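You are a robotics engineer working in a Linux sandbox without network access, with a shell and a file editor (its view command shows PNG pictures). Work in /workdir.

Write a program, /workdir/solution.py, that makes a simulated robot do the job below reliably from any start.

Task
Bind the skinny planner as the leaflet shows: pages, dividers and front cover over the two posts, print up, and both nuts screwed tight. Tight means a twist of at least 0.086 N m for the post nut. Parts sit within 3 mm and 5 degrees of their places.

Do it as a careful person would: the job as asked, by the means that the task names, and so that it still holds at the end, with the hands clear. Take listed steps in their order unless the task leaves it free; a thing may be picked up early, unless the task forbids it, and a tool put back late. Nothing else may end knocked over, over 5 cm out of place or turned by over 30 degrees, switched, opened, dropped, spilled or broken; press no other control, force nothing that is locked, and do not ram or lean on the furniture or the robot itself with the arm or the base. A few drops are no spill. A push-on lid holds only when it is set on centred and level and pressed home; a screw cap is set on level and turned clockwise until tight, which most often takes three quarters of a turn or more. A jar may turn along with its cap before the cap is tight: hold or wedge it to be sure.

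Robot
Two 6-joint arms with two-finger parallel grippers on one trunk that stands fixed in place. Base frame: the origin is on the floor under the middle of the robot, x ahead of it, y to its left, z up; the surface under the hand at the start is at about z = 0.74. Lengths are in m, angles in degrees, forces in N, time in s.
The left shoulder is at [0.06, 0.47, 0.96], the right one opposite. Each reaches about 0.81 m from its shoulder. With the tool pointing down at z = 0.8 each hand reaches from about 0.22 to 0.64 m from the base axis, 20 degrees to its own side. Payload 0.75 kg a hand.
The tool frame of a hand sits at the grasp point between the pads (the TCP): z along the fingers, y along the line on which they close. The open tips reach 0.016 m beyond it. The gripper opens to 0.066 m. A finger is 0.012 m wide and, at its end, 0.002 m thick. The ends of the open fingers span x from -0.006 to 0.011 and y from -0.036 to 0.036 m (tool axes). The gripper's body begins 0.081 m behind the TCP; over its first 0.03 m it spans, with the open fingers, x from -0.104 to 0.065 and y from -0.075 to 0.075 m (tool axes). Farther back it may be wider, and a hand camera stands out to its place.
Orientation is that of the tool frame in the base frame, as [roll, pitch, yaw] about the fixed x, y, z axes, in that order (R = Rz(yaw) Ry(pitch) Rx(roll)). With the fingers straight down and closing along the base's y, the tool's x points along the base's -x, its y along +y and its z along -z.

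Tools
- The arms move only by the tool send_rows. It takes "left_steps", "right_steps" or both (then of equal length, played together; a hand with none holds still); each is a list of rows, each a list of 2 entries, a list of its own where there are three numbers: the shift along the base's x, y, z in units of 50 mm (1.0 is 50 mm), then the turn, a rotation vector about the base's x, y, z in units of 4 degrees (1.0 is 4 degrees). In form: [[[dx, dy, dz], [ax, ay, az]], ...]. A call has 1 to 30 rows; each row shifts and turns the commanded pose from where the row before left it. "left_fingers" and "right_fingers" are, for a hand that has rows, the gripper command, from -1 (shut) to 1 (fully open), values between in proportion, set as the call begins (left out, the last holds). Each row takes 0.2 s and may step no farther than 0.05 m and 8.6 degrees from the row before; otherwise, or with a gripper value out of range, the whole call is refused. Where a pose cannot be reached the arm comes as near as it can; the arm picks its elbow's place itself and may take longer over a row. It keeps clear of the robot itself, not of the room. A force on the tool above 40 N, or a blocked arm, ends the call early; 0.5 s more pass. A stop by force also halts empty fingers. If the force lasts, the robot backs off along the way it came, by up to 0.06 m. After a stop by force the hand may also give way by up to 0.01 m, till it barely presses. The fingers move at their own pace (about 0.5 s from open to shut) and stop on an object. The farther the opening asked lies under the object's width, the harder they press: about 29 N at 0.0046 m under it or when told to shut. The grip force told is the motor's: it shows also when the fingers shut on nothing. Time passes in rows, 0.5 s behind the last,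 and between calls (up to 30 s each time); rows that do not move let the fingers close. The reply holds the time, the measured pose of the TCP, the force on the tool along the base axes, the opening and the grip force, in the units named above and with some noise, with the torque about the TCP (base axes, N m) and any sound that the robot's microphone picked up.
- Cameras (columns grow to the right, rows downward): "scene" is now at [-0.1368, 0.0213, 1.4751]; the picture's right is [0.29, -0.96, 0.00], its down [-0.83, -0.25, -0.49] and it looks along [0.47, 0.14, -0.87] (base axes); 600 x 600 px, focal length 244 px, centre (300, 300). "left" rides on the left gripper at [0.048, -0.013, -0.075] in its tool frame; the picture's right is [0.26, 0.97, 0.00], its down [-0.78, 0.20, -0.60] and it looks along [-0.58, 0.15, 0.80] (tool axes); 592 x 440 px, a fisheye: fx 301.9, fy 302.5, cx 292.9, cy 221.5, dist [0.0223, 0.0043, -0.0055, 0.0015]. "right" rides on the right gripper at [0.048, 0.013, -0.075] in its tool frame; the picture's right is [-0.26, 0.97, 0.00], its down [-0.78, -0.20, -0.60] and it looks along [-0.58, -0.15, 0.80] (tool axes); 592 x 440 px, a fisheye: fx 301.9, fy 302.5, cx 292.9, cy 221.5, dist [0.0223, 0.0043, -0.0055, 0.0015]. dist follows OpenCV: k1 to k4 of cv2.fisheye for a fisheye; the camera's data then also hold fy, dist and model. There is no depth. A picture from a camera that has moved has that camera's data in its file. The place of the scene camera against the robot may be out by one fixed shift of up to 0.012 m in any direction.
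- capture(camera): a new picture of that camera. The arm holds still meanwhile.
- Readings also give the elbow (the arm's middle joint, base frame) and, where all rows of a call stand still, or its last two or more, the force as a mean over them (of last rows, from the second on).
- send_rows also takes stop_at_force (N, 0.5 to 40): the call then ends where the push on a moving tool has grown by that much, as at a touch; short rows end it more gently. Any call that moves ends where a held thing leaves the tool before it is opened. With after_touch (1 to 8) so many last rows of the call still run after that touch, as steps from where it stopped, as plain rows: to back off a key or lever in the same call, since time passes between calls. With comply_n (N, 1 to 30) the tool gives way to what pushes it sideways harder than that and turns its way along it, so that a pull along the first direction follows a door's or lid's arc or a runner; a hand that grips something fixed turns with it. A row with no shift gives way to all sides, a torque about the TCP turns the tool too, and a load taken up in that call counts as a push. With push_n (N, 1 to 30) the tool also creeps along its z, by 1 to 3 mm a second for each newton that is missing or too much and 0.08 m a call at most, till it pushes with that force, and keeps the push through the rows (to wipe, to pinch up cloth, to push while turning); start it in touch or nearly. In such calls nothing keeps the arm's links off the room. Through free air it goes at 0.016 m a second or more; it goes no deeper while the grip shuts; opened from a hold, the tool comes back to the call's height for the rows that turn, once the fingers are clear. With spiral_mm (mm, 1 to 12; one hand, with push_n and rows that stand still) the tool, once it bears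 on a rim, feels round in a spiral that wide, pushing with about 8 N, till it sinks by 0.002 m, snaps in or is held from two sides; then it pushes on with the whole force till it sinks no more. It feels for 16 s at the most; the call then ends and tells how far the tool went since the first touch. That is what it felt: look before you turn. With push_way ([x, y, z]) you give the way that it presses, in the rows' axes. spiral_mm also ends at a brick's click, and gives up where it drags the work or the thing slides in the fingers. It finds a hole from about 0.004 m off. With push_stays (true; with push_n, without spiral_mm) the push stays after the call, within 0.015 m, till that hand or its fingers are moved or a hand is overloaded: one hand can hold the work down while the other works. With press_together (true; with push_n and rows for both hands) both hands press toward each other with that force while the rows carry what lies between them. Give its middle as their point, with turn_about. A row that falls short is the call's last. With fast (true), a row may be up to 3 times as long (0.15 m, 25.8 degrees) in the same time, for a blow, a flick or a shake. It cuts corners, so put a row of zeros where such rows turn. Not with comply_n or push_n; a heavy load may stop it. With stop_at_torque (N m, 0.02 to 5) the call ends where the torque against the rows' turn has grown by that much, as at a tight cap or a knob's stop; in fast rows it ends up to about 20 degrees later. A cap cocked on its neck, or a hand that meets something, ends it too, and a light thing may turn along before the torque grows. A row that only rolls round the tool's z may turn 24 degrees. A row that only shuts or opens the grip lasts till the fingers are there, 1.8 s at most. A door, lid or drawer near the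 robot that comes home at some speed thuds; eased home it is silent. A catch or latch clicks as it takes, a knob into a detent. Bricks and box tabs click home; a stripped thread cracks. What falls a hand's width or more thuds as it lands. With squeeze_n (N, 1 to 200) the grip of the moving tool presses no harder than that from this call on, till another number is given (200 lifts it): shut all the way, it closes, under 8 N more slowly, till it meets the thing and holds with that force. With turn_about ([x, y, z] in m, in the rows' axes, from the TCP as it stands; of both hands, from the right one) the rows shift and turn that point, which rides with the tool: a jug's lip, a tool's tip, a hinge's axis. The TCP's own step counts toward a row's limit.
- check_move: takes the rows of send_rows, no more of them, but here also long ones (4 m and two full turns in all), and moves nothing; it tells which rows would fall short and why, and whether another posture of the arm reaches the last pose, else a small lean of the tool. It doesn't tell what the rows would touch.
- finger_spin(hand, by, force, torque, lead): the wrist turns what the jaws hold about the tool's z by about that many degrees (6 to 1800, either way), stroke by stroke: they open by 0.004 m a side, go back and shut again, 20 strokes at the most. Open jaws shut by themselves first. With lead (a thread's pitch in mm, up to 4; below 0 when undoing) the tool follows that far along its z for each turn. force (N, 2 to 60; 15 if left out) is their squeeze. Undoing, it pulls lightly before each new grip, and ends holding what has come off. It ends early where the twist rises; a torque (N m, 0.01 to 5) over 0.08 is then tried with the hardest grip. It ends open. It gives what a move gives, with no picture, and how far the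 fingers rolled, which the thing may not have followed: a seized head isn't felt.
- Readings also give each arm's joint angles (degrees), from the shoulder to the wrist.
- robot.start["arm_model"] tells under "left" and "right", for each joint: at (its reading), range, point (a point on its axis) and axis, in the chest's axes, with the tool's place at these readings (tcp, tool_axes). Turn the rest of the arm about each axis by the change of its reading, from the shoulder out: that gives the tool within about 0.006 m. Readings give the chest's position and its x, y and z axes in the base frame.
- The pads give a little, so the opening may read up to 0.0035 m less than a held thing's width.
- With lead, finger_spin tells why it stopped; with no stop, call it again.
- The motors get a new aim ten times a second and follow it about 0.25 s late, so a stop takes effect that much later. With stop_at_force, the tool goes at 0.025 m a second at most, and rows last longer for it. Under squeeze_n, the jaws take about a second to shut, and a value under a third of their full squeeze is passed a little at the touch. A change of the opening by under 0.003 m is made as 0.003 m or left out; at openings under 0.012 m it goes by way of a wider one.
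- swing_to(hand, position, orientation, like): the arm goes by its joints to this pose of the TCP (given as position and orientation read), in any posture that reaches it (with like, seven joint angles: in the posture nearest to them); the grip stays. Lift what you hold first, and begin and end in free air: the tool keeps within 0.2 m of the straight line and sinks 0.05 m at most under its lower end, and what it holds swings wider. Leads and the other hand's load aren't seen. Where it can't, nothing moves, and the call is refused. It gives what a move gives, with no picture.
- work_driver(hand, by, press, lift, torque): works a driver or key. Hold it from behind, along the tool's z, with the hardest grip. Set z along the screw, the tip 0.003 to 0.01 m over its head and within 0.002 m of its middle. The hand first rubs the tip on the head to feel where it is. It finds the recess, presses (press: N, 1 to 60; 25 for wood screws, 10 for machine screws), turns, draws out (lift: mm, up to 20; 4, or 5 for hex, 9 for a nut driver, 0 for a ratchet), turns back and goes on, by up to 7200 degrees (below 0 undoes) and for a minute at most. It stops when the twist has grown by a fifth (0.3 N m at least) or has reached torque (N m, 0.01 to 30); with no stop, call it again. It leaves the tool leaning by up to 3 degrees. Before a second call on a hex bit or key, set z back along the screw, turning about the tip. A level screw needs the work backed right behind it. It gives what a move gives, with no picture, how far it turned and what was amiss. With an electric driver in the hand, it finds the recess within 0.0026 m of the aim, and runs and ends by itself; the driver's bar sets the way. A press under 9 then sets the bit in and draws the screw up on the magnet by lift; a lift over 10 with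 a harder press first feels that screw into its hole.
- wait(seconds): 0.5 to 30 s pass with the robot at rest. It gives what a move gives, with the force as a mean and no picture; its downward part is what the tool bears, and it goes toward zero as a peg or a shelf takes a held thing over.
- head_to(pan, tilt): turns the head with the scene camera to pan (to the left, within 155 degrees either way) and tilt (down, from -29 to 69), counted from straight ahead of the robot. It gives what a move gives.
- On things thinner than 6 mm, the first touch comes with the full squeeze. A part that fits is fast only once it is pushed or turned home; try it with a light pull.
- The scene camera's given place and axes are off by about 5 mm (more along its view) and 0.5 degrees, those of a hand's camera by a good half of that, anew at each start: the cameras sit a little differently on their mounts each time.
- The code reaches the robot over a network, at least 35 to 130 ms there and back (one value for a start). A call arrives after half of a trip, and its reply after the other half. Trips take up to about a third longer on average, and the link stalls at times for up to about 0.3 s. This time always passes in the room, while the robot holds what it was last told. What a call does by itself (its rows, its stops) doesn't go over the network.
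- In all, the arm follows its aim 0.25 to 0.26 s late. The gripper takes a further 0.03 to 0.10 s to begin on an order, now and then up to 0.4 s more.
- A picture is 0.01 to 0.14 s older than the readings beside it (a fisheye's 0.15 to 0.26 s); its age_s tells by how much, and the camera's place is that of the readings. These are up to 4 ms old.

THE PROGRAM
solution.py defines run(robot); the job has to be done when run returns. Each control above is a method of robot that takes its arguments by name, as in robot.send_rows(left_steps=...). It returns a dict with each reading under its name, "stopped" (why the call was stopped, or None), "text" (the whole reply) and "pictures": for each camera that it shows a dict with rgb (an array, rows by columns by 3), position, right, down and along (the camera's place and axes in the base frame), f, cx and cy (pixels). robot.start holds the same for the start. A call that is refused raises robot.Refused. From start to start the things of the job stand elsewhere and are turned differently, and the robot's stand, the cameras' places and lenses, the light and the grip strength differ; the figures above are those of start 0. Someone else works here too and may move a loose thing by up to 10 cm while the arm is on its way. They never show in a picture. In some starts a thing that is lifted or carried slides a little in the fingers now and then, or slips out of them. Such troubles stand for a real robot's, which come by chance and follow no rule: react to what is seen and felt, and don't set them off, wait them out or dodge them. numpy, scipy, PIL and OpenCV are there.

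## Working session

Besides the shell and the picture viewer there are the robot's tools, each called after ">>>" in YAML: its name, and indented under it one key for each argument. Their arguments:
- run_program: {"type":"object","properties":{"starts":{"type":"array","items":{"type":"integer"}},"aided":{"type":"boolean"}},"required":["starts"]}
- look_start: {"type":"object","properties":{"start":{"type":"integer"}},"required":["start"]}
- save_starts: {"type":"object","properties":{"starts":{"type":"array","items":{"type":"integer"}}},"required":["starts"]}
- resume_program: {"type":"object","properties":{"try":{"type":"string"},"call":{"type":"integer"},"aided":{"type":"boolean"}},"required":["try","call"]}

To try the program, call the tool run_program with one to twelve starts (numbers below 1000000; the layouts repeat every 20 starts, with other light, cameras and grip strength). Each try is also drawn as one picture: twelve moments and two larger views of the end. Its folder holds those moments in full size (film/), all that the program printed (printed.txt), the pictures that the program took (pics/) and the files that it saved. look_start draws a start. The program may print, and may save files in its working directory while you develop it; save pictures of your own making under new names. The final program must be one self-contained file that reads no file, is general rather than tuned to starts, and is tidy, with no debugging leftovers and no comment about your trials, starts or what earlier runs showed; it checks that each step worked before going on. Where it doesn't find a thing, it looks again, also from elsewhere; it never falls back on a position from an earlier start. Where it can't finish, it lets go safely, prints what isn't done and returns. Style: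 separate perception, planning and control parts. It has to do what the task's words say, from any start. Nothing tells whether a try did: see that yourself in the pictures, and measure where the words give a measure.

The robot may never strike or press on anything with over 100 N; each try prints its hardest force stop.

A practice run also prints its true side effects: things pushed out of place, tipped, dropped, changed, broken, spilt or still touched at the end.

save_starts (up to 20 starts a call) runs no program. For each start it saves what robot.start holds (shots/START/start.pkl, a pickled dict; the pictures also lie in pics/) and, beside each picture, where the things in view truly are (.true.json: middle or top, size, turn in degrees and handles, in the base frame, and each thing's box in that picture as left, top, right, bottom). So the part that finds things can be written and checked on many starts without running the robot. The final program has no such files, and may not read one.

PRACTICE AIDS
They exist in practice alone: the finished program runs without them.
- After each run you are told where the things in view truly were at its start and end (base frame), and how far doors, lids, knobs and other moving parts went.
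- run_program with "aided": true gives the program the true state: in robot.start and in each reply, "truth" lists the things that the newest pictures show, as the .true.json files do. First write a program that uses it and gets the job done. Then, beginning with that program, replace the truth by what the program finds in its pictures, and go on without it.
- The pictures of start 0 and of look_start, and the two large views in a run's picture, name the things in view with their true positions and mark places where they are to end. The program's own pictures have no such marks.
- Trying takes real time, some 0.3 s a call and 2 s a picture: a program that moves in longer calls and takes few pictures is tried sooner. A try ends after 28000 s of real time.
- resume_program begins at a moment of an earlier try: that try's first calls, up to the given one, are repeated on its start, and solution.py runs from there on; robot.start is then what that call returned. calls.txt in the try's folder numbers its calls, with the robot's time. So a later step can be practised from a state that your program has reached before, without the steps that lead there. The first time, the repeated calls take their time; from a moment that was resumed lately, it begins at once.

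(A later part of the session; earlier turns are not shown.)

View /workdir/m.png

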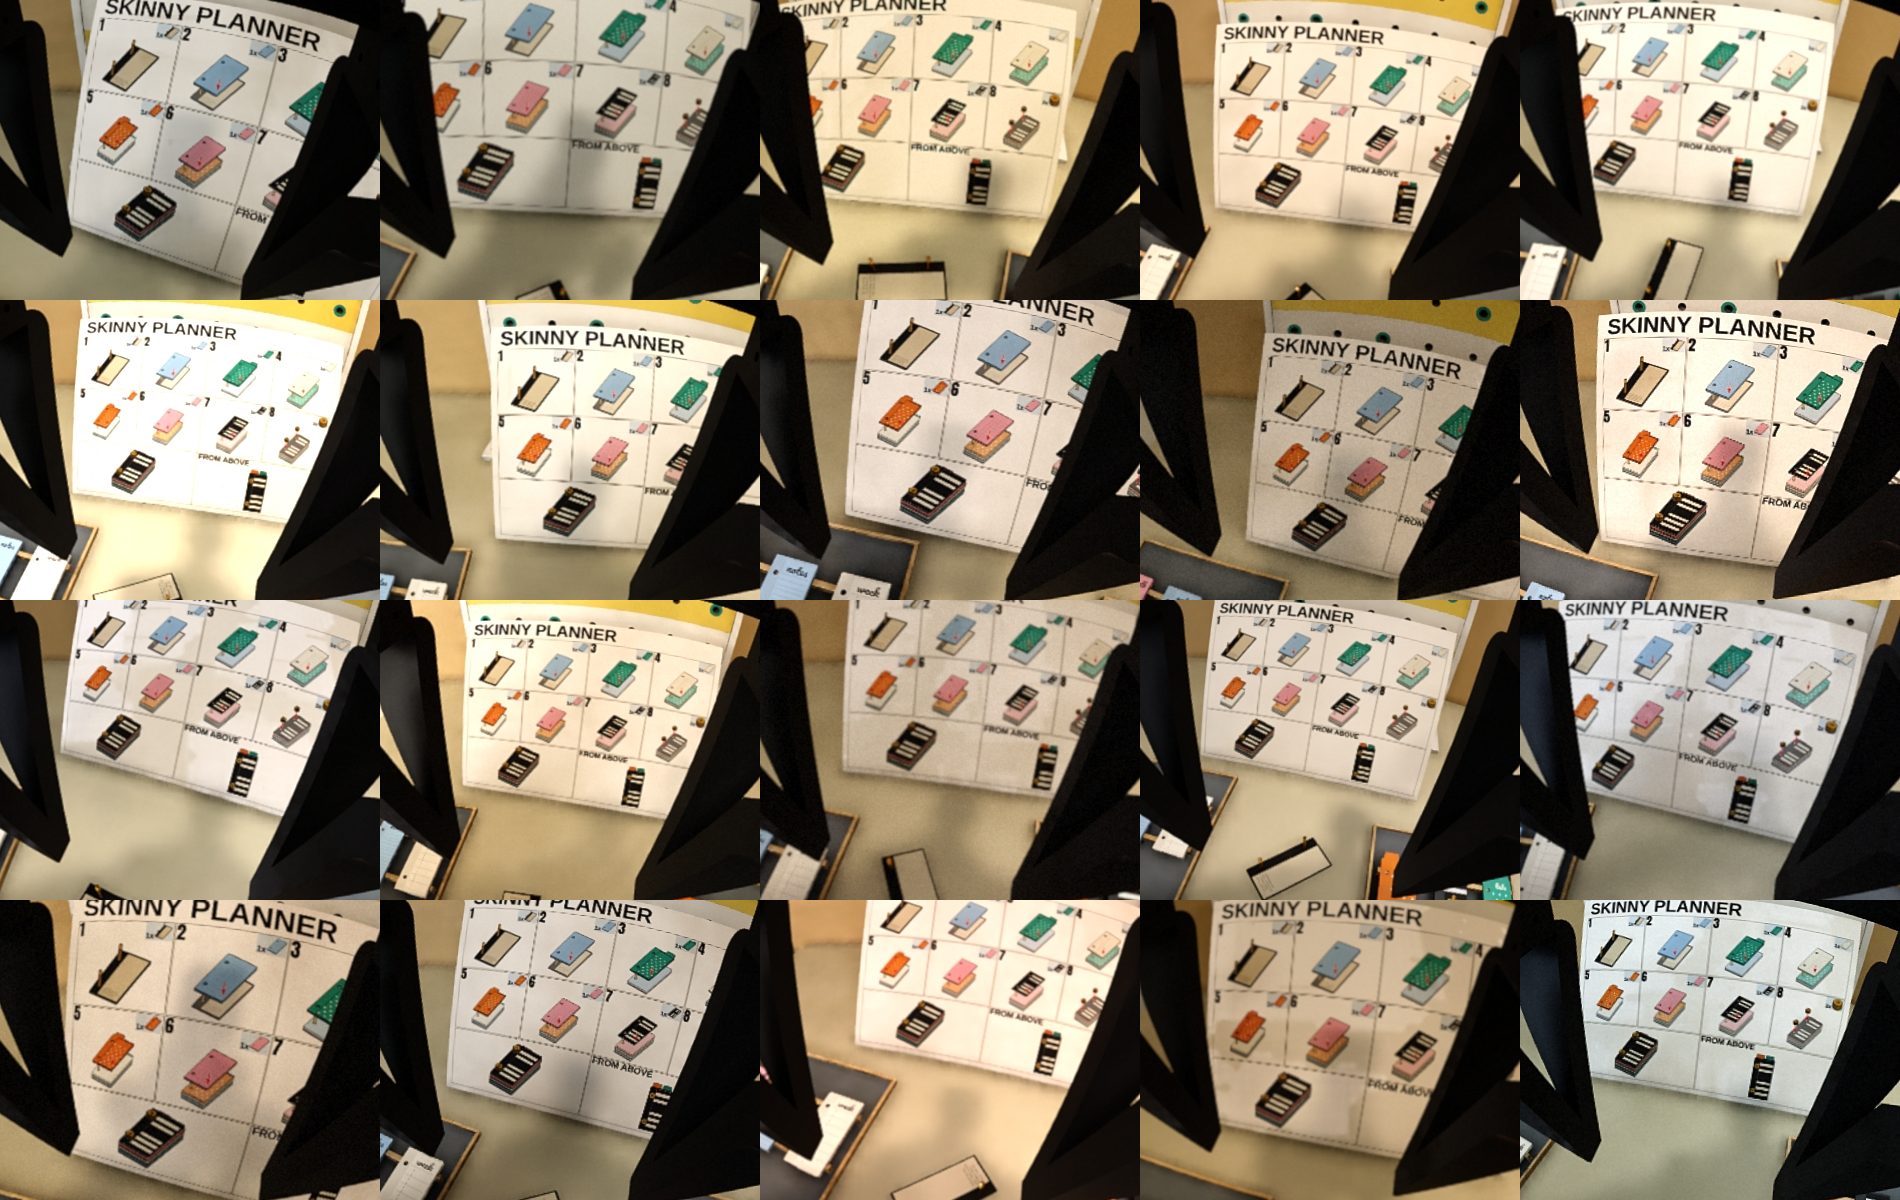

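```bash
mkdir -p /workdir/dev; cd /workdir; cat > dev/base0.py <<'EOF'
import time, pickle, os
import numpy as np
from scipy.spatial.transform import Rotation as Rot

def down(yaw=0.0, tilt=0.0):
    return (Rot.from_euler('z', yaw, degrees=True)*Rot.from_euler('y', -tilt, degrees=True)*Rot.from_matrix(np.diag([-1.,1,-1]))).as_matrix()

class Rig:
    def __init__(s, robot):
        s.r=robot; s.last=robot.start; s.log=[]
        s.cmd={h:s.pose(h) for h in ('left','right')}
    def pose(s,h):
        return np.array(s.last[h+'_position']), Rot.from_euler('xyz', s.last[h+'_orientation'], degrees=True).as_matrix()
    def rows(s,h,p,R,step=0.04,ang=7.0,n=None):
        p0,R0=s.cmd[h]
        d=np.array(p)-p0; rv=Rot.from_matrix(R@R0.T).as_rotvec(degrees=True)
        n=n or max(1,int(np.ceil(max(np.linalg.norm(d)/step,np.linalg.norm(rv)/ang))))
        return [[(d/n/0.05).tolist(),(rv/n/4).tolist()]]*n
    def move(s,h,p,R,step=0.04,ang=7.0,fingers=None,still=0,**kw):
        rows=s.rows(h,p,R,step,ang)+[[[0,0,0],[0,0,0]]]*still
        t=time.time()
        while rows:
            a={h+'_steps':rows[:30]}; rows=rows[30:]
            if fingers is not None: a[h+'_fingers']=fingers
            s.last=s.r.send_rows(**a,**kw)
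        s.cmd[h]=(np.array(p,float),R)
        q,Q=s.pose(h)
        print('t=%.1f'%s.last['time'],h,'cmd',np.round(p,4),'err mm',np.round((q-p)*1e3,1),'deg',np.round(Rot.from_matrix(Q@R.T).as_rotvec(degrees=True),1),'F',s.last[h+'_wrist_force'],'w',s.last[h+'_grip_width'],s.last['stopped'],list(s.last.get('pictures',{})),'%.1fs'%(time.time()-t))
        return s.last
    def snap(s,c,tag=''):
        t=time.time()
        r=s.r.capture(camera=c)
        s.log.append((tag,c,r,s.last))
        print('snap',len(s.log)-1,tag,c,'%.1fs'%(time.time()-t))
        return r
    def save(s,name='log.pkl'):
        pickle.dump(s.log,open(name,'wb'))
def thing(reply,name):
    return [t for t in reply['truth'] if t['name']==name]
EOF
cat dev/base0.py > solution.py; cat >> solution.py <<'EOF'
def run(robot):
    print(os.getcwd(), os.listdir('.'), [a for a in dir(robot) if not a.startswith('_')])
    g=Rig(robot)
    tr=robot.start['truth']; print(type(tr), str(tr)[:300])
    b=thing(robot.start,'back cover')[0]; c=np.array(b['centre']); yaw=b['yaw']+90
    for p in [(0.342,0.254,0.80),(0.3,0.1,0.8),(0.3,0.05,0.8),(0.40,0.0,0.8)]:
        for tilt in (0,):
            print(p, robot.check_move(right_steps=g.rows('right',p,down(0),n=1))['text'][:600])
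    r=g.move('left',[c[0],c[1],0.90],down(yaw)); print(r['text'])
    r=g.snap('left','h90'); print(r['text'], list(r))
    for z in (0.85,0.82,0.80):
        g.move('left',[c[0],c[1],z],down(yaw)); g.snap('left','h%g'%z)
    g.move('left',[c[0],c[1],0.81],down(yaw+90)); g.snap('left','side')
    g.move('left',[c[0],c[1],0.81],down(yaw-90)); g.snap('left','side2')
    g.move('left',[c[0],c[1],0.86],down(0))
    for n in ('week page block','note page block','month page block'):
        b=thing(robot.start,n)[0]; c=np.array(b['centre'])
        g.move('left',[c[0],c[1],0.84],down(b['yaw']+90)); g.snap('left',n)
        g.move('left',[c[0],c[1],0.80],down(b['yaw']+90)); g.snap('left',n)
    c=[t for t in thing(robot.start,'post nut') if t['centre'][1]>0.2][0]['centre']
    g.move('left',[c[0],c[1],0.81],down(0)); g.snap('left','nut')
    g.move('left',[c[0],c[1],0.785],down(0)); g.snap('left','nut')
    g.move('left',[0.3,0.45,0.95],down(0))
    for n in ('teal tab divider','striped front cover','orange tab divider'):
        b=thing(robot.start,n)[0]; c=np.array(b['centre'])
        g.move('right',[c[0],c[1],0.84],down(b['yaw']+90)); g.snap('right',n)
        g.move('right',[c[0],c[1],0.80],down(b['yaw']+90)); g.snap('right',n)
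    g.move('right',[0.3,-0.25,0.95],down(0))
    g.snap('scene')
    g.save()
EOF
```

```text
(no output)
```

>>> run_program:
  starts: [0]
  aided: true

```text
start 0: the program ran to its end; ended at 37 s after 48 calls; force stops 0; side effects: none; picture: runs/003_start0/film.png
truly, at the start (base frame, m): back cover middle [0.342, 0.254, 0.757], turned -20.0 degrees; note page block middle [0.325, 0.515, 0.76], turned -92.0 degrees; teal tab divider middle [0.344, -0.141, 0.759], turned -95.0 degrees; week page block middle [0.322, 0.429, 0.76], turned -92.0 degrees; orange tab divider middle [0.358, 0.031, 0.759], turned -95.0 degrees; month page block middle [0.327, 0.601, 0.76], turned -92.0 degrees; striped front cover middle [0.345, -0.055, 0.759], turned -95.0 degrees; post nut middle [0.227, 0.422, 0.751], turned -62.0 degrees; post nut middle [0.241, -0.046, 0.751], turned 85.0 degrees; planner leaflet middle [0.645, 0.236, 0.873], turned -100.0 degrees; cover tray middle [0.33, -0.053, 0.749], turned -95.0 degrees; page tray middle [0.31, 0.515, 0.749], turned -92.0 degrees; folded teal t-shirt middle [0.53, -0.405, 0.771], turned -89.0 degrees
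truly, at the end (base frame, m): back cover middle [0.342, 0.254, 0.757], turned -20.0 degrees; note page block middle [0.325, 0.515, 0.76], turned -92.0 degrees; teal tab divider middle [0.344, -0.141, 0.759], turned -95.0 degrees; week page block middle [0.322, 0.429, 0.76], turned -92.0 degrees; orange tab divider middle [0.358, 0.031, 0.759], turned -95.0 degrees; month page block middle [0.327, 0.601, 0.76], turned -92.0 degrees; striped front cover middle [0.345, -0.055, 0.759], turned -95.0 degrees; post nut middle [0.227, 0.422, 0.751], turned -62.0 degrees; post nut middle [0.241, -0.046, 0.751], turned 85.0 degrees; page tray middle [0.31, 0.515, 0.749], turned -92.0 degrees; cover tray middle [0.33, -0.053, 0.749], turned -95.0 degrees; folded teal t-shirt middle [0.53, -0.405, 0.771], turned -89.0 degrees; folded teal t-shirt middle [0.54, -0.401, 0.75], turned -91.0 degrees; planner leaflet middle [0.645, 0.236, 0.873], turned -100.0 degrees
-0.2, 1.3, -5.8] w 0.066 None [] 1.7s
t=17.6 left cmd [0.322 0.429 0.84 ] err mm [-1.2  0.6  3.1] deg [ -0.   -0.1 -21.1] F [6.6, -1.4, -2.3] w 0.066 None [] 2.2s
snap 6 week page block left 1.5s
t=18.5 left cmd [0.322 0.429 0.8  ] err mm [1.  2.4 4.3] deg [ -0.1  -0.9 -21.3] F [1.6, -1.9, 3.4] w 0.066 None [] 1.1s
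snap 7 week page block left 1.2s
t=19.8 left cmd [0.325 0.515 0.84 ] err mm [-6.  -0.5 -4.3] deg [ -0.7   0.5 -21.1] F [-0.9, -0.5, -6.2] w 0.066 None [] 2.0s
snap 8 note page block left 1.5s
t=20.7 left cmd [0.325 0.515 0.8  ] err mm [1.7 0.9 3. ] deg [ -0.2  -1.  -21.2] F [2.1, -0.9, 3.7] w 0.066 None [] 1.1s
snap 9 note page block left 1.2s
t=21.9 left cmd [0.327 0.601 0.84 ] err mm [-4.1 -4.6 -5.6] deg [ -1.2   0.4 -21.1] F [-0.2, -0.3, -5.8] w 0.066 None [] 1.7s
snap 10 month page block left 1.3s
t=22.8 left cmd [0.327 0.601 0.8  ] err mm [ 3.4 -0.6  4.4] deg [ -0.3  -1.  -21.1] F [1.9, 0.2, 2.0] w 0.066 None [] 1.3s
snap 11 month page block left 1.2s
t=24.7 left cmd [0.227 0.422 0.81 ] err mm [0.1 2.7 4.7] deg [  0.1  -0.4 -21.3] F [6.1, -1.2, -3.3] w 0.066 None [] 2.5s
snap 12 nut left 1.2s
t=25.7 left cmd [0.227 0.422 0.785] err mm [ 1.6  1.4 19.8] deg [  0.1  -0.9 -21.2] F [1.9, 1.6, 4.2] w 0.066 None [] 1.4s
snap 13 nut left 1.5s
t=27.4 left cmd [0.3  0.45 0.95] err mm [-3.3  0.8 10.8] deg [  0.2   0.4 -21.2] F [-2.8, -0.6, -4.5] w 0.066 None [] 2.4s
t=29.2 right cmd [ 0.344 -0.141  0.84 ] err mm [-3.4 -0.4  7.8] deg [ 0.5 -0.5  0.6] F [1.0, 2.4, 3.2] w 0.066 None [] 2.7s
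snap 14 teal tab divider right 1.2s
t=30.1 right cmd [ 0.344 -0.141  0.8  ] err mm [-4.  -1.2  9.9] deg [ 0.6 -0.5  0.6] F [1.0, 1.3, 3.9] w 0.066 None [] 1.3s
snap 15 teal tab divider right 1.2s
t=31.3 right cmd [ 0.345 -0.055  0.84 ] err mm [-4.  -6.6  0.7] deg [ 0.  -0.   0.2] F [-5.6, -10.7, 0.5] w 0.066 None [] 1.8s
snap 16 striped front cover right 1.4s
t=32.2 right cmd [ 0.345 -0.055  0.8  ] err mm [-1.  -2.9  5.8] deg [ 0.5 -0.3  0.2] F [1.9, 2.3, 3.3] w 0.066 None [] 1.1s
snap 17 striped front cover right 1.2s
t=33.5 right cmd [0.358 0.031 0.84 ] err mm [ 0.  -2.7 -2.6] deg [-0.2  0.   0.1] F [-9.9, -17.7, 0.2] w 0.066 None [] 1.5s
snap 18 orange tab divider right 1.3s
t=34.4 right cmd [0.358 0.031 0.8  ] err mm [2.4 1.4 2.5] deg [ 0.4 -0.3  0. ] F [2.2, 2.1, 2.6] w 0.066 None [] 1.3s
snap 19 orange tab divider right 1.2s
t=36.9 right cmd [ 0.3  -0.25  0.95] err mm [0.8 1.  4.6] deg [ 0.3 -0.2 -0.2] F [5.1, 6.4, -0.2] w 0.066 None [] 3.4s
snap 20  scene 1.0s
```

```bash
cd /workdir; ls runs/003_start0 runs/003_start0/* | head -70; head -70 runs/003_start0/printed.txt; head -20 runs/003_start0/calls.txt
```

```text
runs/003_start0/calls.txt
runs/003_start0/film.png
runs/003_start0/log.pkl
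runs/003_start0/printed.txt
runs/003_start0/solution.py

runs/003_start0:
calls.txt
film
film.png
log.pkl
pics
printed.txt
solution.py

runs/003_start0/film:
00_0s.png
01_5s.png
02_5s.png
03_15s.png
04_20s.png
05_26s.png
06_26s.png
07_31s.png
08_37s.png
09_37s.png
10_37s.png
11_37s.png

runs/003_start0/pics:
000_left.json
000_left.png
000_right.json
000_right.png
000_scene.json
000_scene.png
006_left.json
006_left.png
008_left.json
008_left.png
011_left.json
011_left.png
013_left.json
013_left.png
015_left.json
015_left.png
018_left.json
018_left.png
021_left.json
021_left.png
023_left.json
023_left.png
026_left.json
026_left.png
028_left.json
028_left.png
030_left.json
030_left.png
032_left.json
032_left.png
034_left.json
034_left.png
037_left.json
037_left.png
040_right.json
040_right.png
042_right.json
042_right.png
045_right.json
045_right.png
/workdir/runs/003_start0 ['.link', 'solution.py', 'printed.txt', 'pics'] ['Refused', 'start']
<class 'list'> [{'name': 'back cover', 'centre': [0.342, 0.254, 0.757], 'size': [0.056, 0.117, 0.035], 'yaw': -20.0, 'tilt': 0, 'foot_top_z': [0.74, 0.775]}, {'name': 'note page block', 'centre': [0.325, 0.515, 0.76], 'size': [0.056, 0.117, 0.005], 'yaw': -92.0, 'tilt': 0, 'foot_top_z': [0.758, 0.763]}, {'name': '
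(0.342, 0.254, 0.8) right hand would fall short: row 1 (row 1: the arm is stretched; short by 0.263 m and 1.0 degrees; no clear posture reaches the last pose from here)
(0.3, 0.1, 0.8) right hand would fall short: row 1 (row 1: joint 2 at its end (1 is at the shoulder); short by 0.016 m and 0.0 degrees; no clear posture reaches the last pose from here; it does with the tool turned by [30.0, 0.0, 0.0] degrees about the base axes)
(0.3, 0.05, 0.8) every row is in reach
(0.4, 0.0, 0.8) every row is in reach
t=3.1 left cmd [0.342 0.254 0.9  ] err mm [ 2.6 -0.1  3.1] deg [ 1.3 -0.3 -0.3] F [4.9, -1.8, 1.8] w 0.066 None [] 4.0s
time: 3.1
left_position: [0.3446, 0.2539, 0.9031]
left_orientation: [179.8, 1.3, -110.3]
left_wrist_force: [4.9, -1.8, 1.8]
left_wrist_torque: [-0.05, 0.12, -0.03]
left_grip_width: 0.066
left_gripper_force: 0.0
left_joint angles: [37.9, 7.5, 0.0, 111.9, -1.3, 61.3, 108.1]
left_elbow: [0.1369, 0.41, 1.25]
right_position: [0.3347, -0.1107, 1.0423]
right_orientation: [-179.0, -0.9, -179.7]
right_wrist_force: [-2.0, -2.3, -1.4]
right_wrist_torque: [0.01, -0.11, -0.02]
right_grip_width: 0.066
right_gripper_force: 0.1
right_joint angles: [52.5, 19.7, 0.0, 66.5, 0.1, 95.1, 52.2]
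right_elbow: [0.156, -0.345, 1.222]
left joints allow a turn about the tool's z of: [280.0, -60.0]
chest position: [0.0, 0.0001, 0.9601]
chest axes: [[1.0, 0.0, 0.0], [0.0, 1.0, 0.0], [0.0, 0.0, 1.0]]
head pan, tilt: [16.9, 60.8]
snap 0 h90 left 1.8s
taken ['stopped', 'text', 'taken', 'truth', 'pictures']
t=4.2 left cmd [0.342 0.254 0.85 ] err mm [1.5 0.4 5.9] deg [ 1.1 -0.6 -0.1] F [1.7, -0.6, 2.6] w 0.066 None [] 1.4s
snap 1 h0.85 left 1.2s
t=5.1 left cmd [0.342 0.254 0.82 ] err mm [ 2.4 -0.1  7.2] deg [ 1.1 -0.6 -0.2] F [2.5, 0.4, 3.9] w 0.066 None [] 1.1s
snap 2 h0.82 left 1.4s
t=6.0 left cmd [0.342 0.254 0.8  ] err mm [1.3 0.4 8.3] deg [ 1.  -0.7 -0.1] F [2.4, -0.6, 2.7] w 0.066 None [] 1.0s
snap 3 h0.8 left 1.2s
t=8.9 left cmd [0.342 0.254 0.81 ] err mm [-2.4  4.3 -0.7] deg [  0.8   2.3 -22. ] F [-1.1, 1.0, 0.7] w 0.066 None [] 3.9s
snap 4 side left 3.3s
t=14.8 left cmd [0.342 0.254 0.81 ] err mm [ 0.1  3.4 -2.7] deg [  0.5   0.2 -21. ] F [5.2, -4.1, -3.5] w 0.066 None [] 7.8s
snap 5 side2 left 1.8s
t=16.0 left cmd [0.342 0.254 0.86 ] err mm [-1.8  6.8 -6.9] deg [  1.2   0.8 -21.5] F [-0.2, 1.3, -5.8] w 0.066 None [] 1.7s
t=17.6 left cmd [0.322 0.429 0.84 ] err mm [-1.2  0.6  3.1] deg [ -0.   -0.1 -21.1] F [6.6, -1.4, -2.3] w 0.066 None [] 2.2s
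snap 6 week page block left 1.5s
t=18.5 left cmd [0.322 0.429 0.8  ] err mm [1.  2.4 4.3] deg [ -0.1  -0.9 -21.3] F [1.6, -1.9, 3.4] w 0.066 None [] 1.1s
snap 7 week page block left 1.2s
t=19.8 left cmd [0.325 0.515 0.84 ] err mm [-6.  -0.5 -4.3] deg [ -0.7   0.5 -21.1] F [-0.9, -0.5, -6.2] w 0.066 None [] 2.0s
snap 8 note page block left 1.5s
t=20.7 left cmd [0.325 0.515 0.8  ] err mm [1.7 0.9 3. ] deg [ -0.2  -1.  -21.2] F [2.1, -0.9, 3.7] w 0.066 None [] 1.1s
snap 9 note page block left 1.2s
t=21.9 left cmd [0.327 0.601 0.84 ] err mm [-4.1 -4.6 -5.6] deg [ -1.2   0.4 -21.1] F [-0.2, -0.3, -5.8] w 0.066 None [] 1.7s
snap 10 month page block left 1.3s
t=22.8 left cmd [0.327 0.601 0.8  ] err mm [ 3.4 -0.6  4.4] deg [ -0.3  -1.  -21.1] F [1.9, 0.2, 2.0] w 0.066 None [] 1.3s
snap 11 month page block left 1.2s
t=24.7 left cmd [0.227 0.422 0.81 ] err mm [0.1 2.7 4.7] deg [  0.1  -0.4 -21.3] F [6.1, -1.2, -3.3] w 0.066 None [] 2.5s
snap 12 nut left 1.2s
t=25.7 left cmd [0.227 0.422 0.785] err mm [ 1.6  1.4 19.8] deg [  0.1  -0.9 -21.2] F [1.9, 1.6, 4.2] w 0.066 None [] 1.4s
snap 13 nut left 1.5s
t=27.4 left cmd [0.3  0.45 0.95] err mm [-3.3  0.8 10.8] deg [  0.2   0.4 -21.2] F [-2.8, -0.6, -4.5] w 0.066 None [] 2.4s
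t=29.2 right cmd [ 0.344 -0.141  0.84 ] err mm [-3.4 -0.4  7.8] deg [ 0.5 -0.5  0.6] F [1.0, 2.4, 3.2] w 0.066 None [] 2.7s
snap 14 teal tab divider right 1.2s
t=30.1 right cmd [ 0.344 -0.141  0.8  ] err mm [-4.  -1.2  9.9] deg [ 0.6 -0.5  0.6] F [1.0, 1.3, 3.9] w 0.066 None [] 1.3s
snap 15 teal tab divider right 1.2s
t=31.3 right cmd [ 0.345 -0.055  0.84 ] err mm [-4.  -6.6  0.7] deg [ 0.  -0.   0.2] F [-5.6, -10.7, 0.5] w 0.066 None [] 1.8s
snap 16 striped front cover right 1.4s
t=32.2 right cmd [ 0.345 -0.055  0.8  ] err mm [-1.  -2.9  5.8] deg [ 0.5 -0.3  0.2] F [1.9, 2.3, 3.3] w 0.066 None [] 1.1s
snap 17 striped front cover right 1.2s
t=33.5 right cmd [0.358 0.031 0.84 ] err mm [ 0.  -2.7 -2.6] deg [-0.2  0.   0.1] F [-9.9, -17.7, 0.2] w 0.066 None [] 1.5s
snap 18 orange tab divider right 1.3s
t=34.4 right cmd [0.358 0.031 0.8  ] err mm [2.4 1.4 2.5] deg [ 0.4 -0.3  0. ] F [2.2, 2.1, 2.6] w 0.066 None [] 1.3s
snap 19 orange tab divider right 1.2s
1 0.1 s check_move
2 0.2 s check_move
3 0.3 s check_move
4 0.3 s check_move
5 3.1 s send_rows
6 3.2 s capture
7 4.2 s send_rows
8 4.3 s capture
9 5.1 s send_rows
10 5.2 s capture
11 6.0 s send_rows
12 6.1 s capture
13 8.9 s send_rows
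14 8.9 s capture
15 14.8 s send_rows
16 14.8 s capture
17 16.0 s send_rows
18 17.6 s send_rows
19 17.7 s capture
20 18.5 s send_rows
```

```bash
cd /workdir; cat > dev/mont.py <<'EOF'
import sys,glob
from PIL import Image, ImageDraw
def mont(files,out='m.png',cols=3,scale=1.0,crop=None):
    ims=[Image.open(f).convert('RGB') for f in files]
    if crop: ims=[i.crop(crop) for i in ims]
    w,h=max(i.width for i in ims),max(i.height for i in ims); w=int(w*scale);h=int(h*scale)
    W=Image.new('RGB',(cols*w,((len(ims)+cols-1)//cols)*h))
    for k,(i,f) in enumerate(zip(ims,files)):
        i=i.resize((int(i.width*scale),int(i.height*scale)),Image.LANCZOS); ImageDraw.Draw(i).text((3,3),f.split('/')[-1],fill=(255,255,0))
        W.paste(i,((k%cols)*w,(k//cols)*h))
    W.save(out)
if __name__=='__main__':
    d=sys.argv[1]; cols=int(sys.argv[2]); sc=float(sys.argv[3])
    fs=[glob.glob(f'{d}/pics/{int(n):03d}_*.png')[0] for n in sys.argv[4:]]
    mont(fs,'/workdir/m.png',cols,sc)
EOF
ls runs/003_start0/pics | grep png | tr '\n' ' '; python3 dev/mont.py runs/003_start0 3 1 8 13 15 18 26 37 42 45 47; python3 -c "
import pickle
L=pickle.load(open('runs/003_start0/log.pkl','rb'))
for t,c,r,l in L: print(t,l.get(c+'_joint angles'))
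print(L[13][3]['text'])"
```

```text
000_left.png 000_right.png 000_scene.png 006_left.png 008_left.png 011_left.png 013_left.png 015_left.png 018_left.png 021_left.png 023_left.png 026_left.png 028_left.png 030_left.png 032_left.png 034_left.png 037_left.png 040_right.png 042_right.png 045_right.png 047_right.png 049_right.png 051_right.png 054_scene.png h90 [37.9, 7.5, 0.0, 111.9, -1.3, 61.3, 108.1]
h0.85 [37.9, 12.0, 0.0, 116.2, -1.4, 51.9, 108.6]
h0.82 [37.9, 15.8, 0.0, 117.5, -1.6, 46.9, 108.7]
h0.8 [37.9, 18.2, 0.0, 118.4, -1.7, 43.4, 108.9]
side [37.0, 18.6, 0.0, 117.7, 0.3, 46.2, 174.7]
side2 [37.2, 18.2, 0.0, 118.8, -0.5, 43.4, -3.4]
week page block [8.8, -0.5, 0.0, 137.0, 0.1, 43.4, -14.5]
week page block [8.3, 6.5, 0.0, 139.1, 0.2, 33.6, -15.2]
note page block [-10.1, 1.1, 0.0, 137.1, 0.6, 42.6, -33.8]
note page block [-10.2, 7.4, 0.0, 138.1, 0.9, 33.8, -34.1]
month page block [-26.2, 5.8, 0.0, 130.9, 1.0, 44.3, -50.1]
month page block [-26.2, 11.2, 0.0, 131.5, 1.2, 36.8, -50.3]
nut [15.4, -9.7, 0.0, 156.7, -0.3, 32.7, -5.6]
nut [15.6, -6.9, 0.0, 157.1, -0.4, 28.9, -5.2]
teal tab divider [49.5, 24.1, 0.0, 98.5, 0.0, 56.6, 53.9]
teal tab divider [49.5, 28.1, 0.0, 100.5, 0.0, 50.7, 53.9]
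striped front cover [55.4, 35.9, 0.0, 79.3, 0.0, 64.9, 60.2]
striped front cover [55.5, 39.6, 0.0, 79.8, 0.0, 60.0, 60.2]
orange tab divider [59.1, 56.9, 0.0, 40.2, 0.0, 83.2, 64.0]
orange tab divider [59.1, 59.8, 0.0, 41.1, 0.0, 78.6, 64.1]
 None
time: 25.7
left_position: [0.2286, 0.4234, 0.8048]
left_orientation: [179.7, 0.9, 158.8]
left_wrist_force: [1.9, 1.6, 4.2]
left_wrist_torque: [0.0, 0.13, -0.03]
left_grip_width: 0.066
left_gripper_force: 0.1
left_joint angles: [15.6, -6.9, 0.0, 157.1, -0.4, 28.9, -5.2]
left_elbow: [0.082, 0.4641, 1.265]
left hand out of reach, approached as far as the arm can: row 1 (row 1: the arm would meet the robot's body; short by 0.014 m and 0.0 degrees)
right_position: [0.3346, -0.1108, 1.0428]
right_orientation: [-179.1, -0.9, -179.7]
right_wrist_force: [-1.2, -1.4, -0.2]
right_wrist_torque: [0.01, -0.08, -0.03]
right_grip_width: 0.066
right_gripper_force: 0.1
right_joint angles: [52.5, 19.7, 0.0, 66.4, 0.2, 95.1, 52.1]
right_elbow: [0.156, -0.345, 1.222]
left joints allow a turn about the tool's z of: [20.0, -60.0]
chest position: [0.0, 0.0001, 0.9601]
chest axes: [[1.0, 0.0, 0.0], [0.0, 1.0, 0.0], [0.0, 0.0, 1.0]]
head pan, tilt: [16.9, 60.8]
```

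View /workdir/m.png

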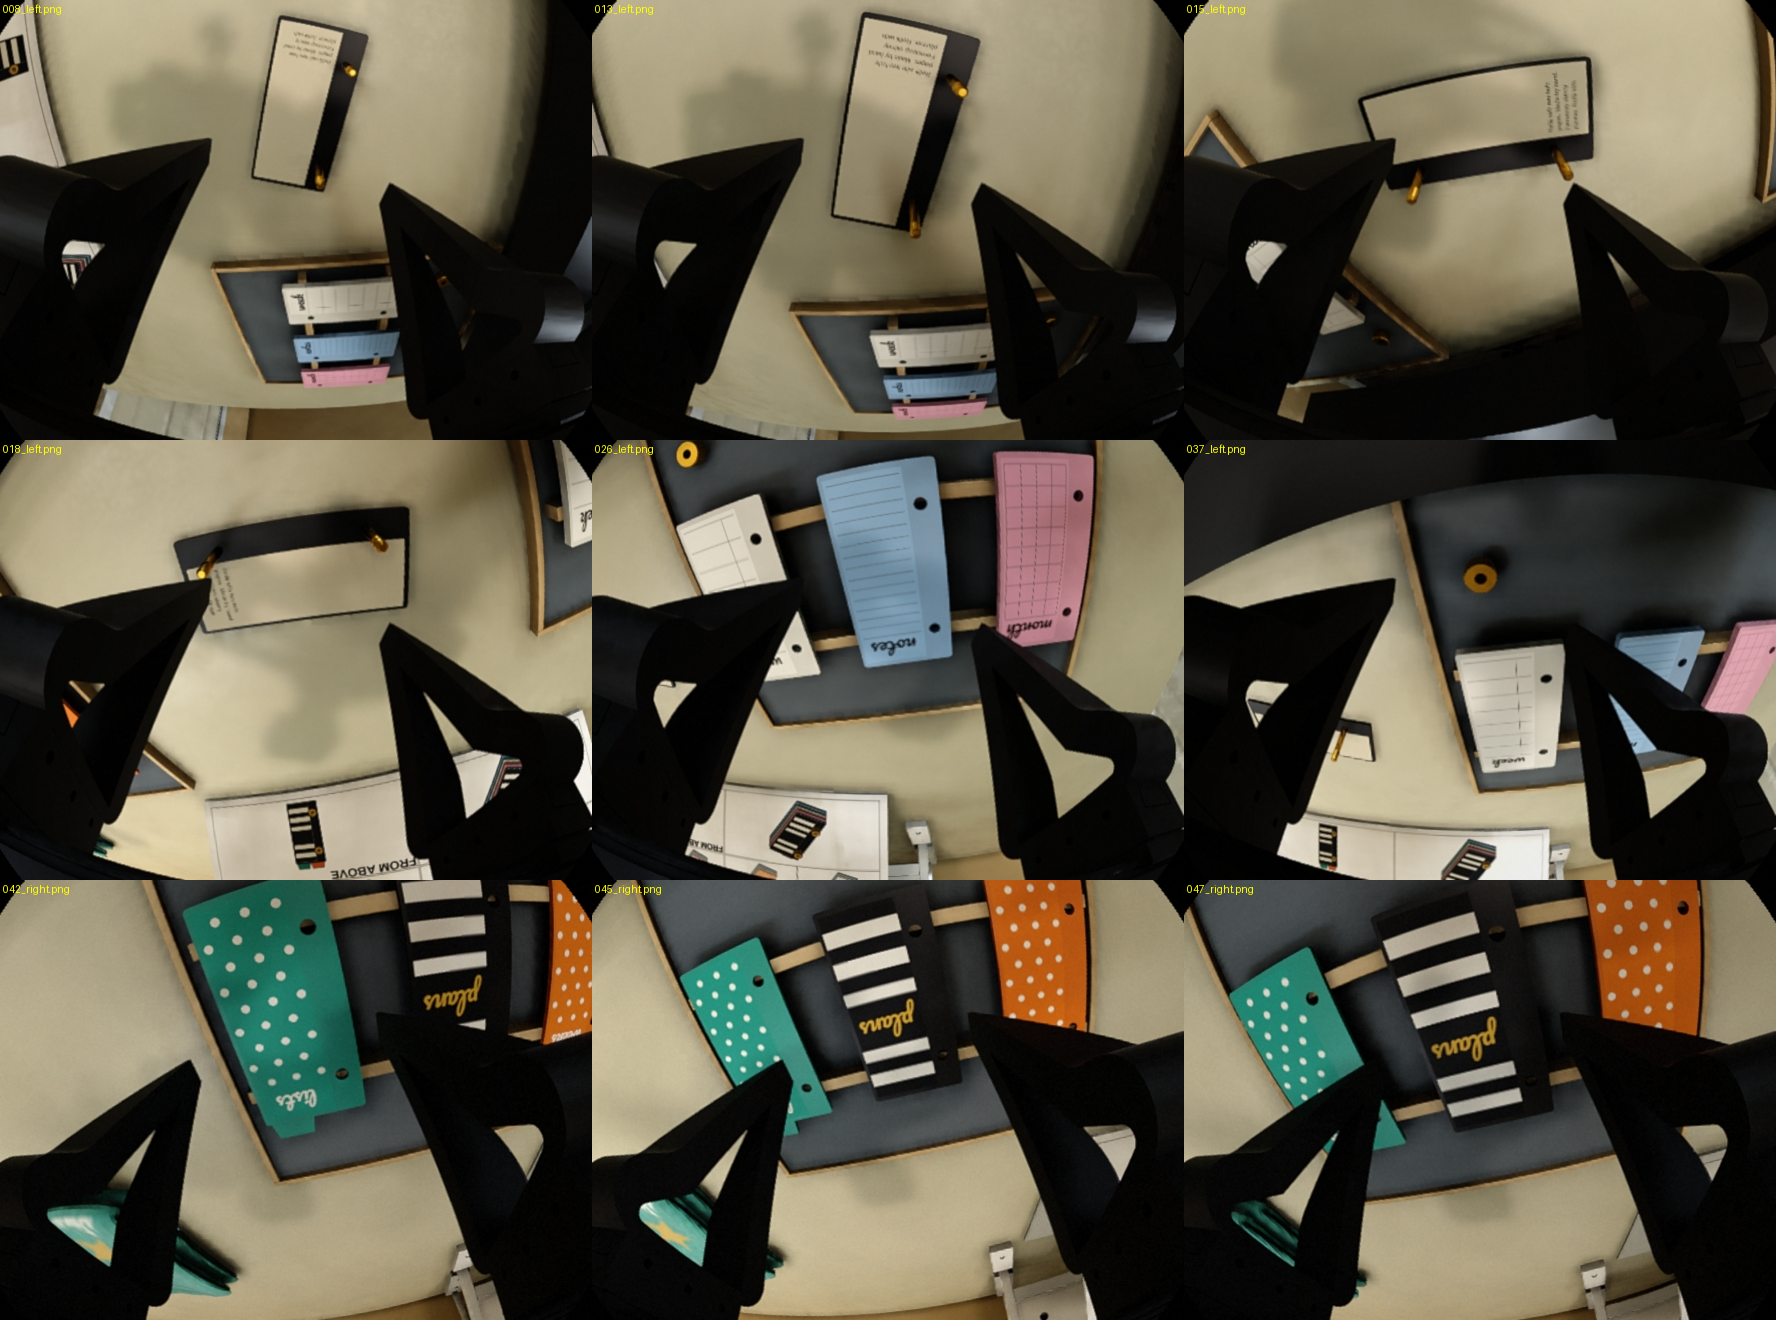

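```bash
cd /workdir; cat > dev/vis0.py <<'EOF'
import numpy as np, cv2, json
from scipy.spatial.transform import Rotation as Rot
from scipy.ndimage import map_coordinates
from scipy.optimize import least_squares
def T_(R=np.eye(3),p=(0,0,0)):
    T=np.eye(4); T[:3,:3]=R; T[:3,3]=p; return T
def inv(T): return T_(T[:3,:3].T,-T[:3,:3].T@T[:3,3])
def app(T,P): return np.asarray(P)@T[:3,:3].T+T[:3,3]
def rz(d): return Rot.from_euler('z',d,degrees=True).as_matrix()
def twist(v): return T_(Rot.from_rotvec(v[3:]).as_matrix(),v[:3])
class Pic:
    def __init__(s,d):
        s.rgb=np.asarray(d['rgb']); s.f=np.array([d['f'],d.get('fy',d['f'])]); s.c=np.array([d['cx'],d['cy']])
        s.k=np.array(d['dist']) if d.get('model')=='fisheye' else None
        U,_,V=np.linalg.svd(np.array([d['right'],d['down'],d['along']]).T)
        s.T=T_(U@V,d['position'])
    @staticmethod
    def load(p):
        d=json.load(open(p.replace('.png','.json'))); d['rgb']=cv2.imread(p)[:,:,::-1].copy(); return Pic(d)
    def proj(s,P):
        P=np.asarray(P,float)
        if s.k is None: return P[...,:2]/P[...,2:]*s.f+s.c
        r=np.maximum(np.hypot(P[...,0],P[...,1]),1e-12); t=np.arctan2(r,P[...,2]); t2=t*t
        td=t*(1+t2*(s.k[0]+t2*(s.k[1]+t2*(s.k[2]+t2*s.k[3]))))
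        return P[...,:2]*(td/r)[...,None]*s.f+s.c
    def ray(s,uv):
        m=(np.asarray(uv,float)-s.c)/s.f
        if s.k is None:
            d=np.concatenate([m,np.ones(m.shape[:-1]+(1,))],-1); return d/np.linalg.norm(d,axis=-1,keepdims=True)
        td=np.maximum(np.linalg.norm(m,axis=-1),1e-12); t=td.copy()
        for _ in range(6):
            t2=t*t; t=td/(1+t2*(s.k[0]+t2*(s.k[1]+t2*(s.k[2]+t2*s.k[3]))))
        return np.concatenate([m*(np.sin(t)/td)[...,None],np.cos(t)[...,None]],-1)
    def rect(s,Tco,xr,yr,res,z=0):
        X,Y=np.meshgrid(np.arange(xr[0],xr[1],res),np.arange(yr[1],yr[0],-res))
        uv=s.proj(app(Tco,np.stack([X,Y,np.full_like(X,z)],-1))).astype(np.float32)
        return cv2.remap(s.rgb,uv[...,0],uv[...,1],cv2.INTER_CUBIC)
def pnp(pic,P,uv,T0):
    f=lambda v:(pic.proj(app(T0@twist(v),P))-uv).ravel()
    r=least_squares(f,np.zeros(6),x_scale=[.001]*3+[.01]*3); return T0@twist(r.x),np.sqrt(np.mean(r.fun**2))
EOF
python3 -c "
from PIL import Image
a=Image.open('runs/003_start0/pics/013_left.png').crop((230,0,400,250)).resize((680,1000),Image.BICUBIC)
b=Image.open('runs/003_start0/pics/015_left.png').crop((160,40,420,220)).resize((1040,720),Image.BICUBIC)
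c=Image.open('runs/003_start0/pics/037_left.png').crop((270,110,330,166)).resize((300,280),Image.BICUBIC)
W=Image.new('RGB',(1720,1000)); W.paste(a,(0,0)); W.paste(b,(680,0)); W.paste(c,(680,720)); W.save('m.png')"
```

```text
(no output)
```

View /workdir/m.png

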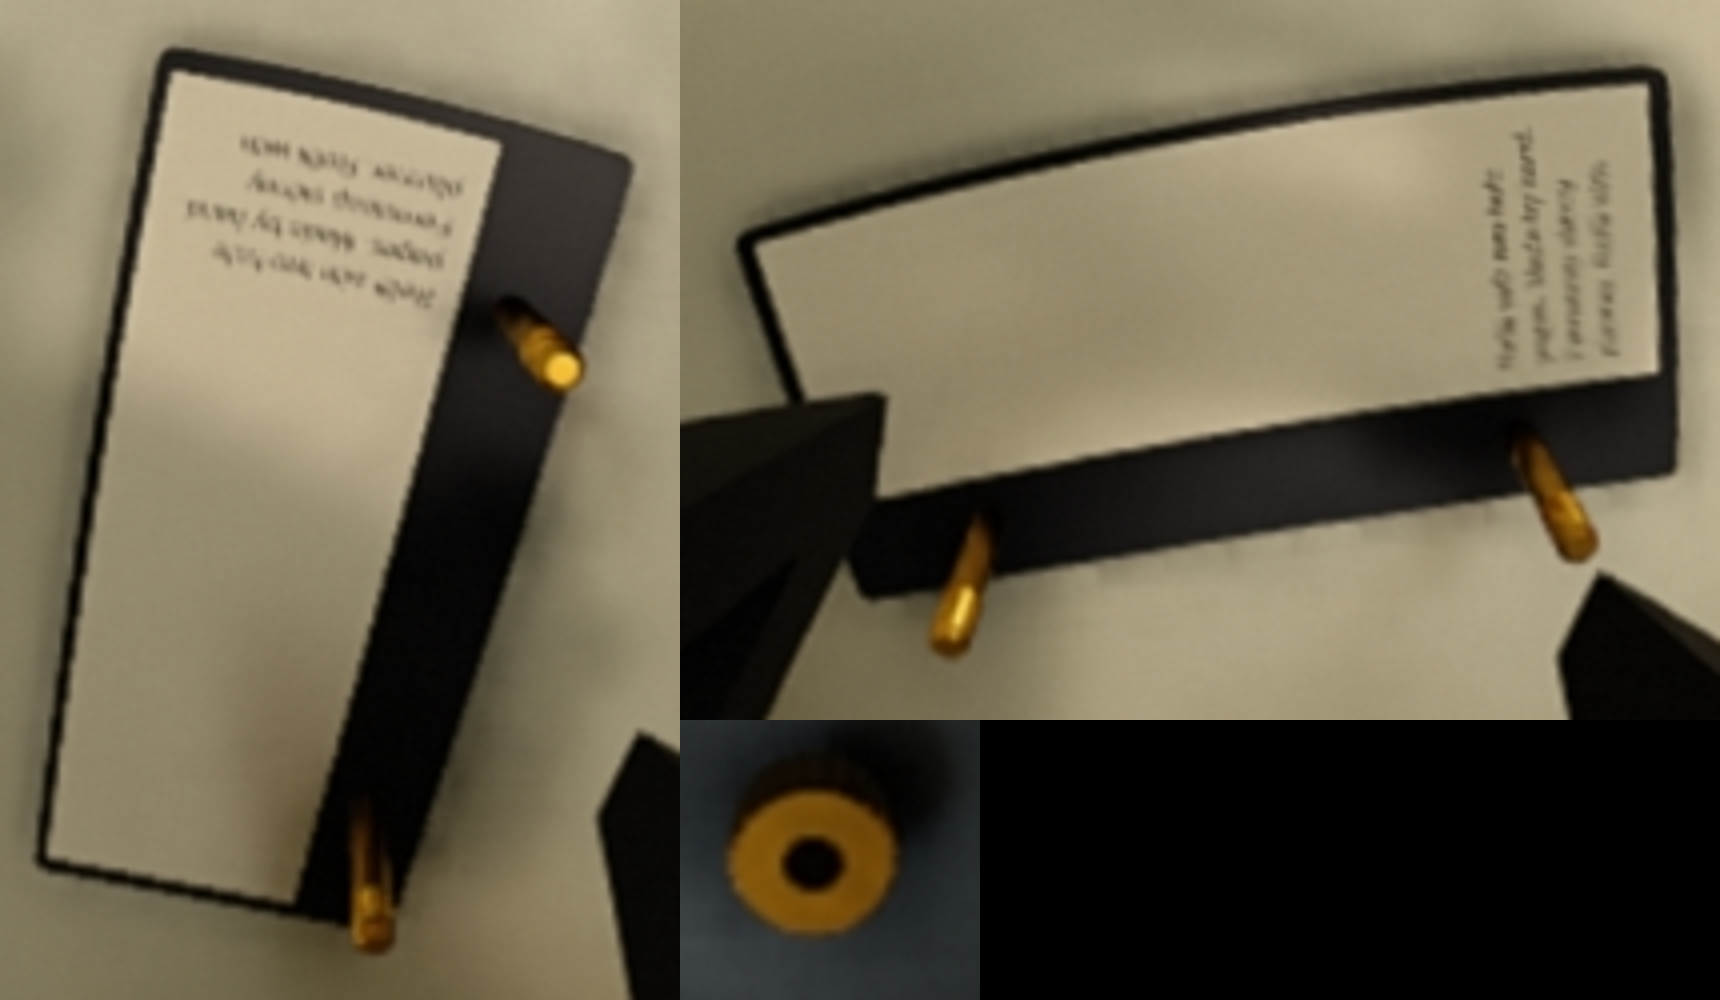

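```bash
cd /workdir; cat >> dev/vis0.py <<'EOF'
def seg(a,b,z=0,step=0.003):
    a=np.array(a,float)/1e3;b=np.array(b,float)/1e3; L=np.linalg.norm(b-a); n=max(2,int(L/step))
    t=(np.arange(n)+.5)/n; P=a+(b-a)*t[:,None]; d=(b-a)/L
    return np.c_[P,np.full(n,z/1e3),np.tile([d[0],d[1],0],(n,1))]
def box(x0,x1,y0,y1,z=0,m=3,step=0.003):
    return np.vstack([seg((x0+m,y0),(x1-m,y0),z,step),seg((x1,y0+m),(x1,y1-m),z,step),seg((x1-m,y1),(x0+m,y1),z,step),seg((x0,y1-m),(x0,y0+m),z,step)])
def circ(x,y,r,z=0,n=12):
    a=np.arange(n)*2*np.pi/n
    return np.c_[(x+r*np.cos(a))/1e3,(y+r*np.sin(a))/1e3,np.full(n,z/1e3),-np.sin(a),np.cos(a),np.zeros(n)]
def edges(pic,T,M,rng):
    uv=pic.proj(app(T,M[:,:3])); t=pic.proj(app(T,M[:,:3]+1e-4*M[:,3:6]))-uv; t/=np.linalg.norm(t,axis=1,keepdims=True)
    n=np.c_[t[:,1],-t[:,0]]; s=np.arange(-rng-1,rng+1.01,.25)
    img=cv2.GaussianBlur(pic.rgb.astype(np.float32),(0,0),0.6)
    pr=0
    for o in (-1,0,1):
        q=(uv[:,None]+n[:,None]*s[None,:,None]+o*t[:,None]).astype(np.float32)
        pr=pr+cv2.remap(img,q[...,0],q[...,1],cv2.INTER_CUBIC)/3
    g=np.linalg.norm(pr[:,8:]-pr[:,:-8],axis=2); s=s[4:-4]
    k=np.clip(g.argmax(1),2,len(s)-3); i=np.arange(len(k))
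    a,b,c=g[i,k-2],g[i,k],g[i,k+2]; d=np.clip(.5*(a-c)/np.minimum(a-2*b+c,-1e-6),-1,1)*.5
    ok=(b>12)&(k>2)&(k<len(s)-3)&(uv[:,0]>3)&(uv[:,1]>3)&(uv[:,0]<588)&(uv[:,1]<436)
    return uv+n*(s[k]+d)[:,None],n,ok
def refine(pic,T,M,rngs=(5,3,2,2)):
    for rng in rngs:
        q,n,ok=edges(pic,T,M,rng)
        f=lambda v:((pic.proj(app(T@twist(v),M[ok,:3]))-q[ok])*n[ok]).sum(1)
        r=least_squares(f,np.zeros(6),x_scale=[.001]*3+[.01]*3,loss='cauchy',f_scale=rng/6); T=T@twist(r.x)
    return T,np.median(np.abs(r.fun)),ok.mean()
def show(T): return np.round(T[:3,3]*1e3,1),np.round(Rot.from_matrix(T[:3,:3]).as_euler('xyz',degrees=True),2)
def grid(im,xr,yr,res):
    im=im.copy()
    for x in range(-70,71,10):
        u=int(round((x/1e3-xr[0])/res)); cv2.line(im,(u,0),(u,12),(255,0,0),1); cv2.putText(im,str(x),(u+2,22),0,.4,(255,0,0))
    for y in range(-30,31,10):
        v=int(round((yr[1]-y/1e3)/res)); cv2.line(im,(0,v),(12,v),(255,0,0),1); cv2.putText(im,str(y),(12,v+4),0,.4,(255,0,0))
    return im
EOF
cat > dev/meas.py <<'EOF'
import sys; sys.path.insert(0,'/workdir/dev')
from vis0 import *
import glob
D='runs/003_start0/pics/'
C=np.array([[-58.5,-28,0],[-58.5,28,0],[58.5,28,0],[58.5,-28,0]])/1e3
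O=box(-58.5,58.5,-28,28)
out=[]
for f,c,yaw,uv in [('013_left',(.342,.254,.743),70,[(270,11),(389,38),(326,232),(239,216)]),
  ('026_left',(.325,.515,.763),-2,[(225,37),(343,17),(359,216),(274,227)]),
  ('042_right',(.339,-.141,.761),-5,[(181,29),(321,-2),(366,222),(268,248)]),
  ('047_right',(.345,-.055,.761),-5,[(186,40),(328,2),(368,230),(268,252)]),
  ('051_right',(.353,.031,.761),-5,None),('021_left',(.322,.429,.763),-2,None),('030_left',(.327,.601,.763),-2,None)]:
    p=Pic.load(D+f+'.png'); T=inv(p.T)@T_(rz(yaw),c)
    print(f,np.round(p.proj(app(T,C))).tolist())
    if uv: T,e=pnp(p,C,np.array(uv),T)
    else: T,_,_=refine(p,T,O,(18,12,8))
    T,e,ok=refine(p,T,O); print(f,e,ok,show(p.T@T),c,yaw)
    xr,yr=(-.068,.078),(-.035,.035)
    out.append(grid(p.rect(T,xr,yr,1/6000),xr,yr,1/6000))
out.append(out[-1]*0)
cv2.imwrite('m.png',np.vstack([np.hstack(out[i:i+2]) for i in range(0,8,2)])[:,:,::-1])
EOF
python3 dev/meas.py
```

```text
013_left [[268.0, -9.0], [393.0, 29.0], [316.0, 231.0], [223.0, 211.0]]
013_left 0.12652367007178583 0.9716981132075472 (array([337.7, 262.1, 731.1]), array([-0.7 , -1.02, 73.27])) (0.342, 0.254, 0.743) 70
026_left [[223.0, 32.0], [345.0, 18.0], [352.0, 225.0], [262.0, 232.0]]
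026_left 0.0710564824622461 1.0 (array([325.1, 517.7, 759.1]), array([-0.3 ,  2.23,  1.46])) (0.325, 0.515, 0.763) -2
042_right [[187.0, 30.0], [328.0, -11.0], [371.0, 230.0], [270.0, 251.0]]
042_right 0.06607752341816026 0.8584905660377359 (array([ 337.4, -143.5,  757.7]), array([-1.37, -0.24, -4.19])) (0.339, -0.141, 0.761) -5
047_right [[189.0, 34.0], [334.0, -8.0], [377.0, 237.0], [275.0, 258.0]]
047_right 0.14078502509864027 0.6509433962264151 (array([347.3, -57.7, 751.7]), array([-0.47, -0.93, -4.25])) (0.345, -0.055, 0.761) -5
051_right [[168.0, 21.0], [317.0, -27.0], [368.0, 232.0], [262.0, 253.0]]
051_right 0.06799906318503349 0.7169811320754716 (array([351.8,  27.5, 762.8]), array([13.  , -0.72, -4.75])) (0.353, 0.031, 0.761) -5
021_left [[221.0, 22.0], [338.0, 7.0], [347.0, 210.0], [259.0, 218.0]]
021_left 0.0742898667184772 1.0 (array([321.6, 435. , 757.8]), array([0.22, 2.22, 1.57])) (0.322, 0.429, 0.763) -2
030_left [[232.0, 26.0], [355.0, 13.0], [359.0, 223.0], [268.0, 230.0]]
030_left 0.09246073003890729 1.0 (array([328.8, 600.7, 759.3]), array([-0.89,  2.02,  1.4 ])) (0.327, 0.601, 0.763) -2
```

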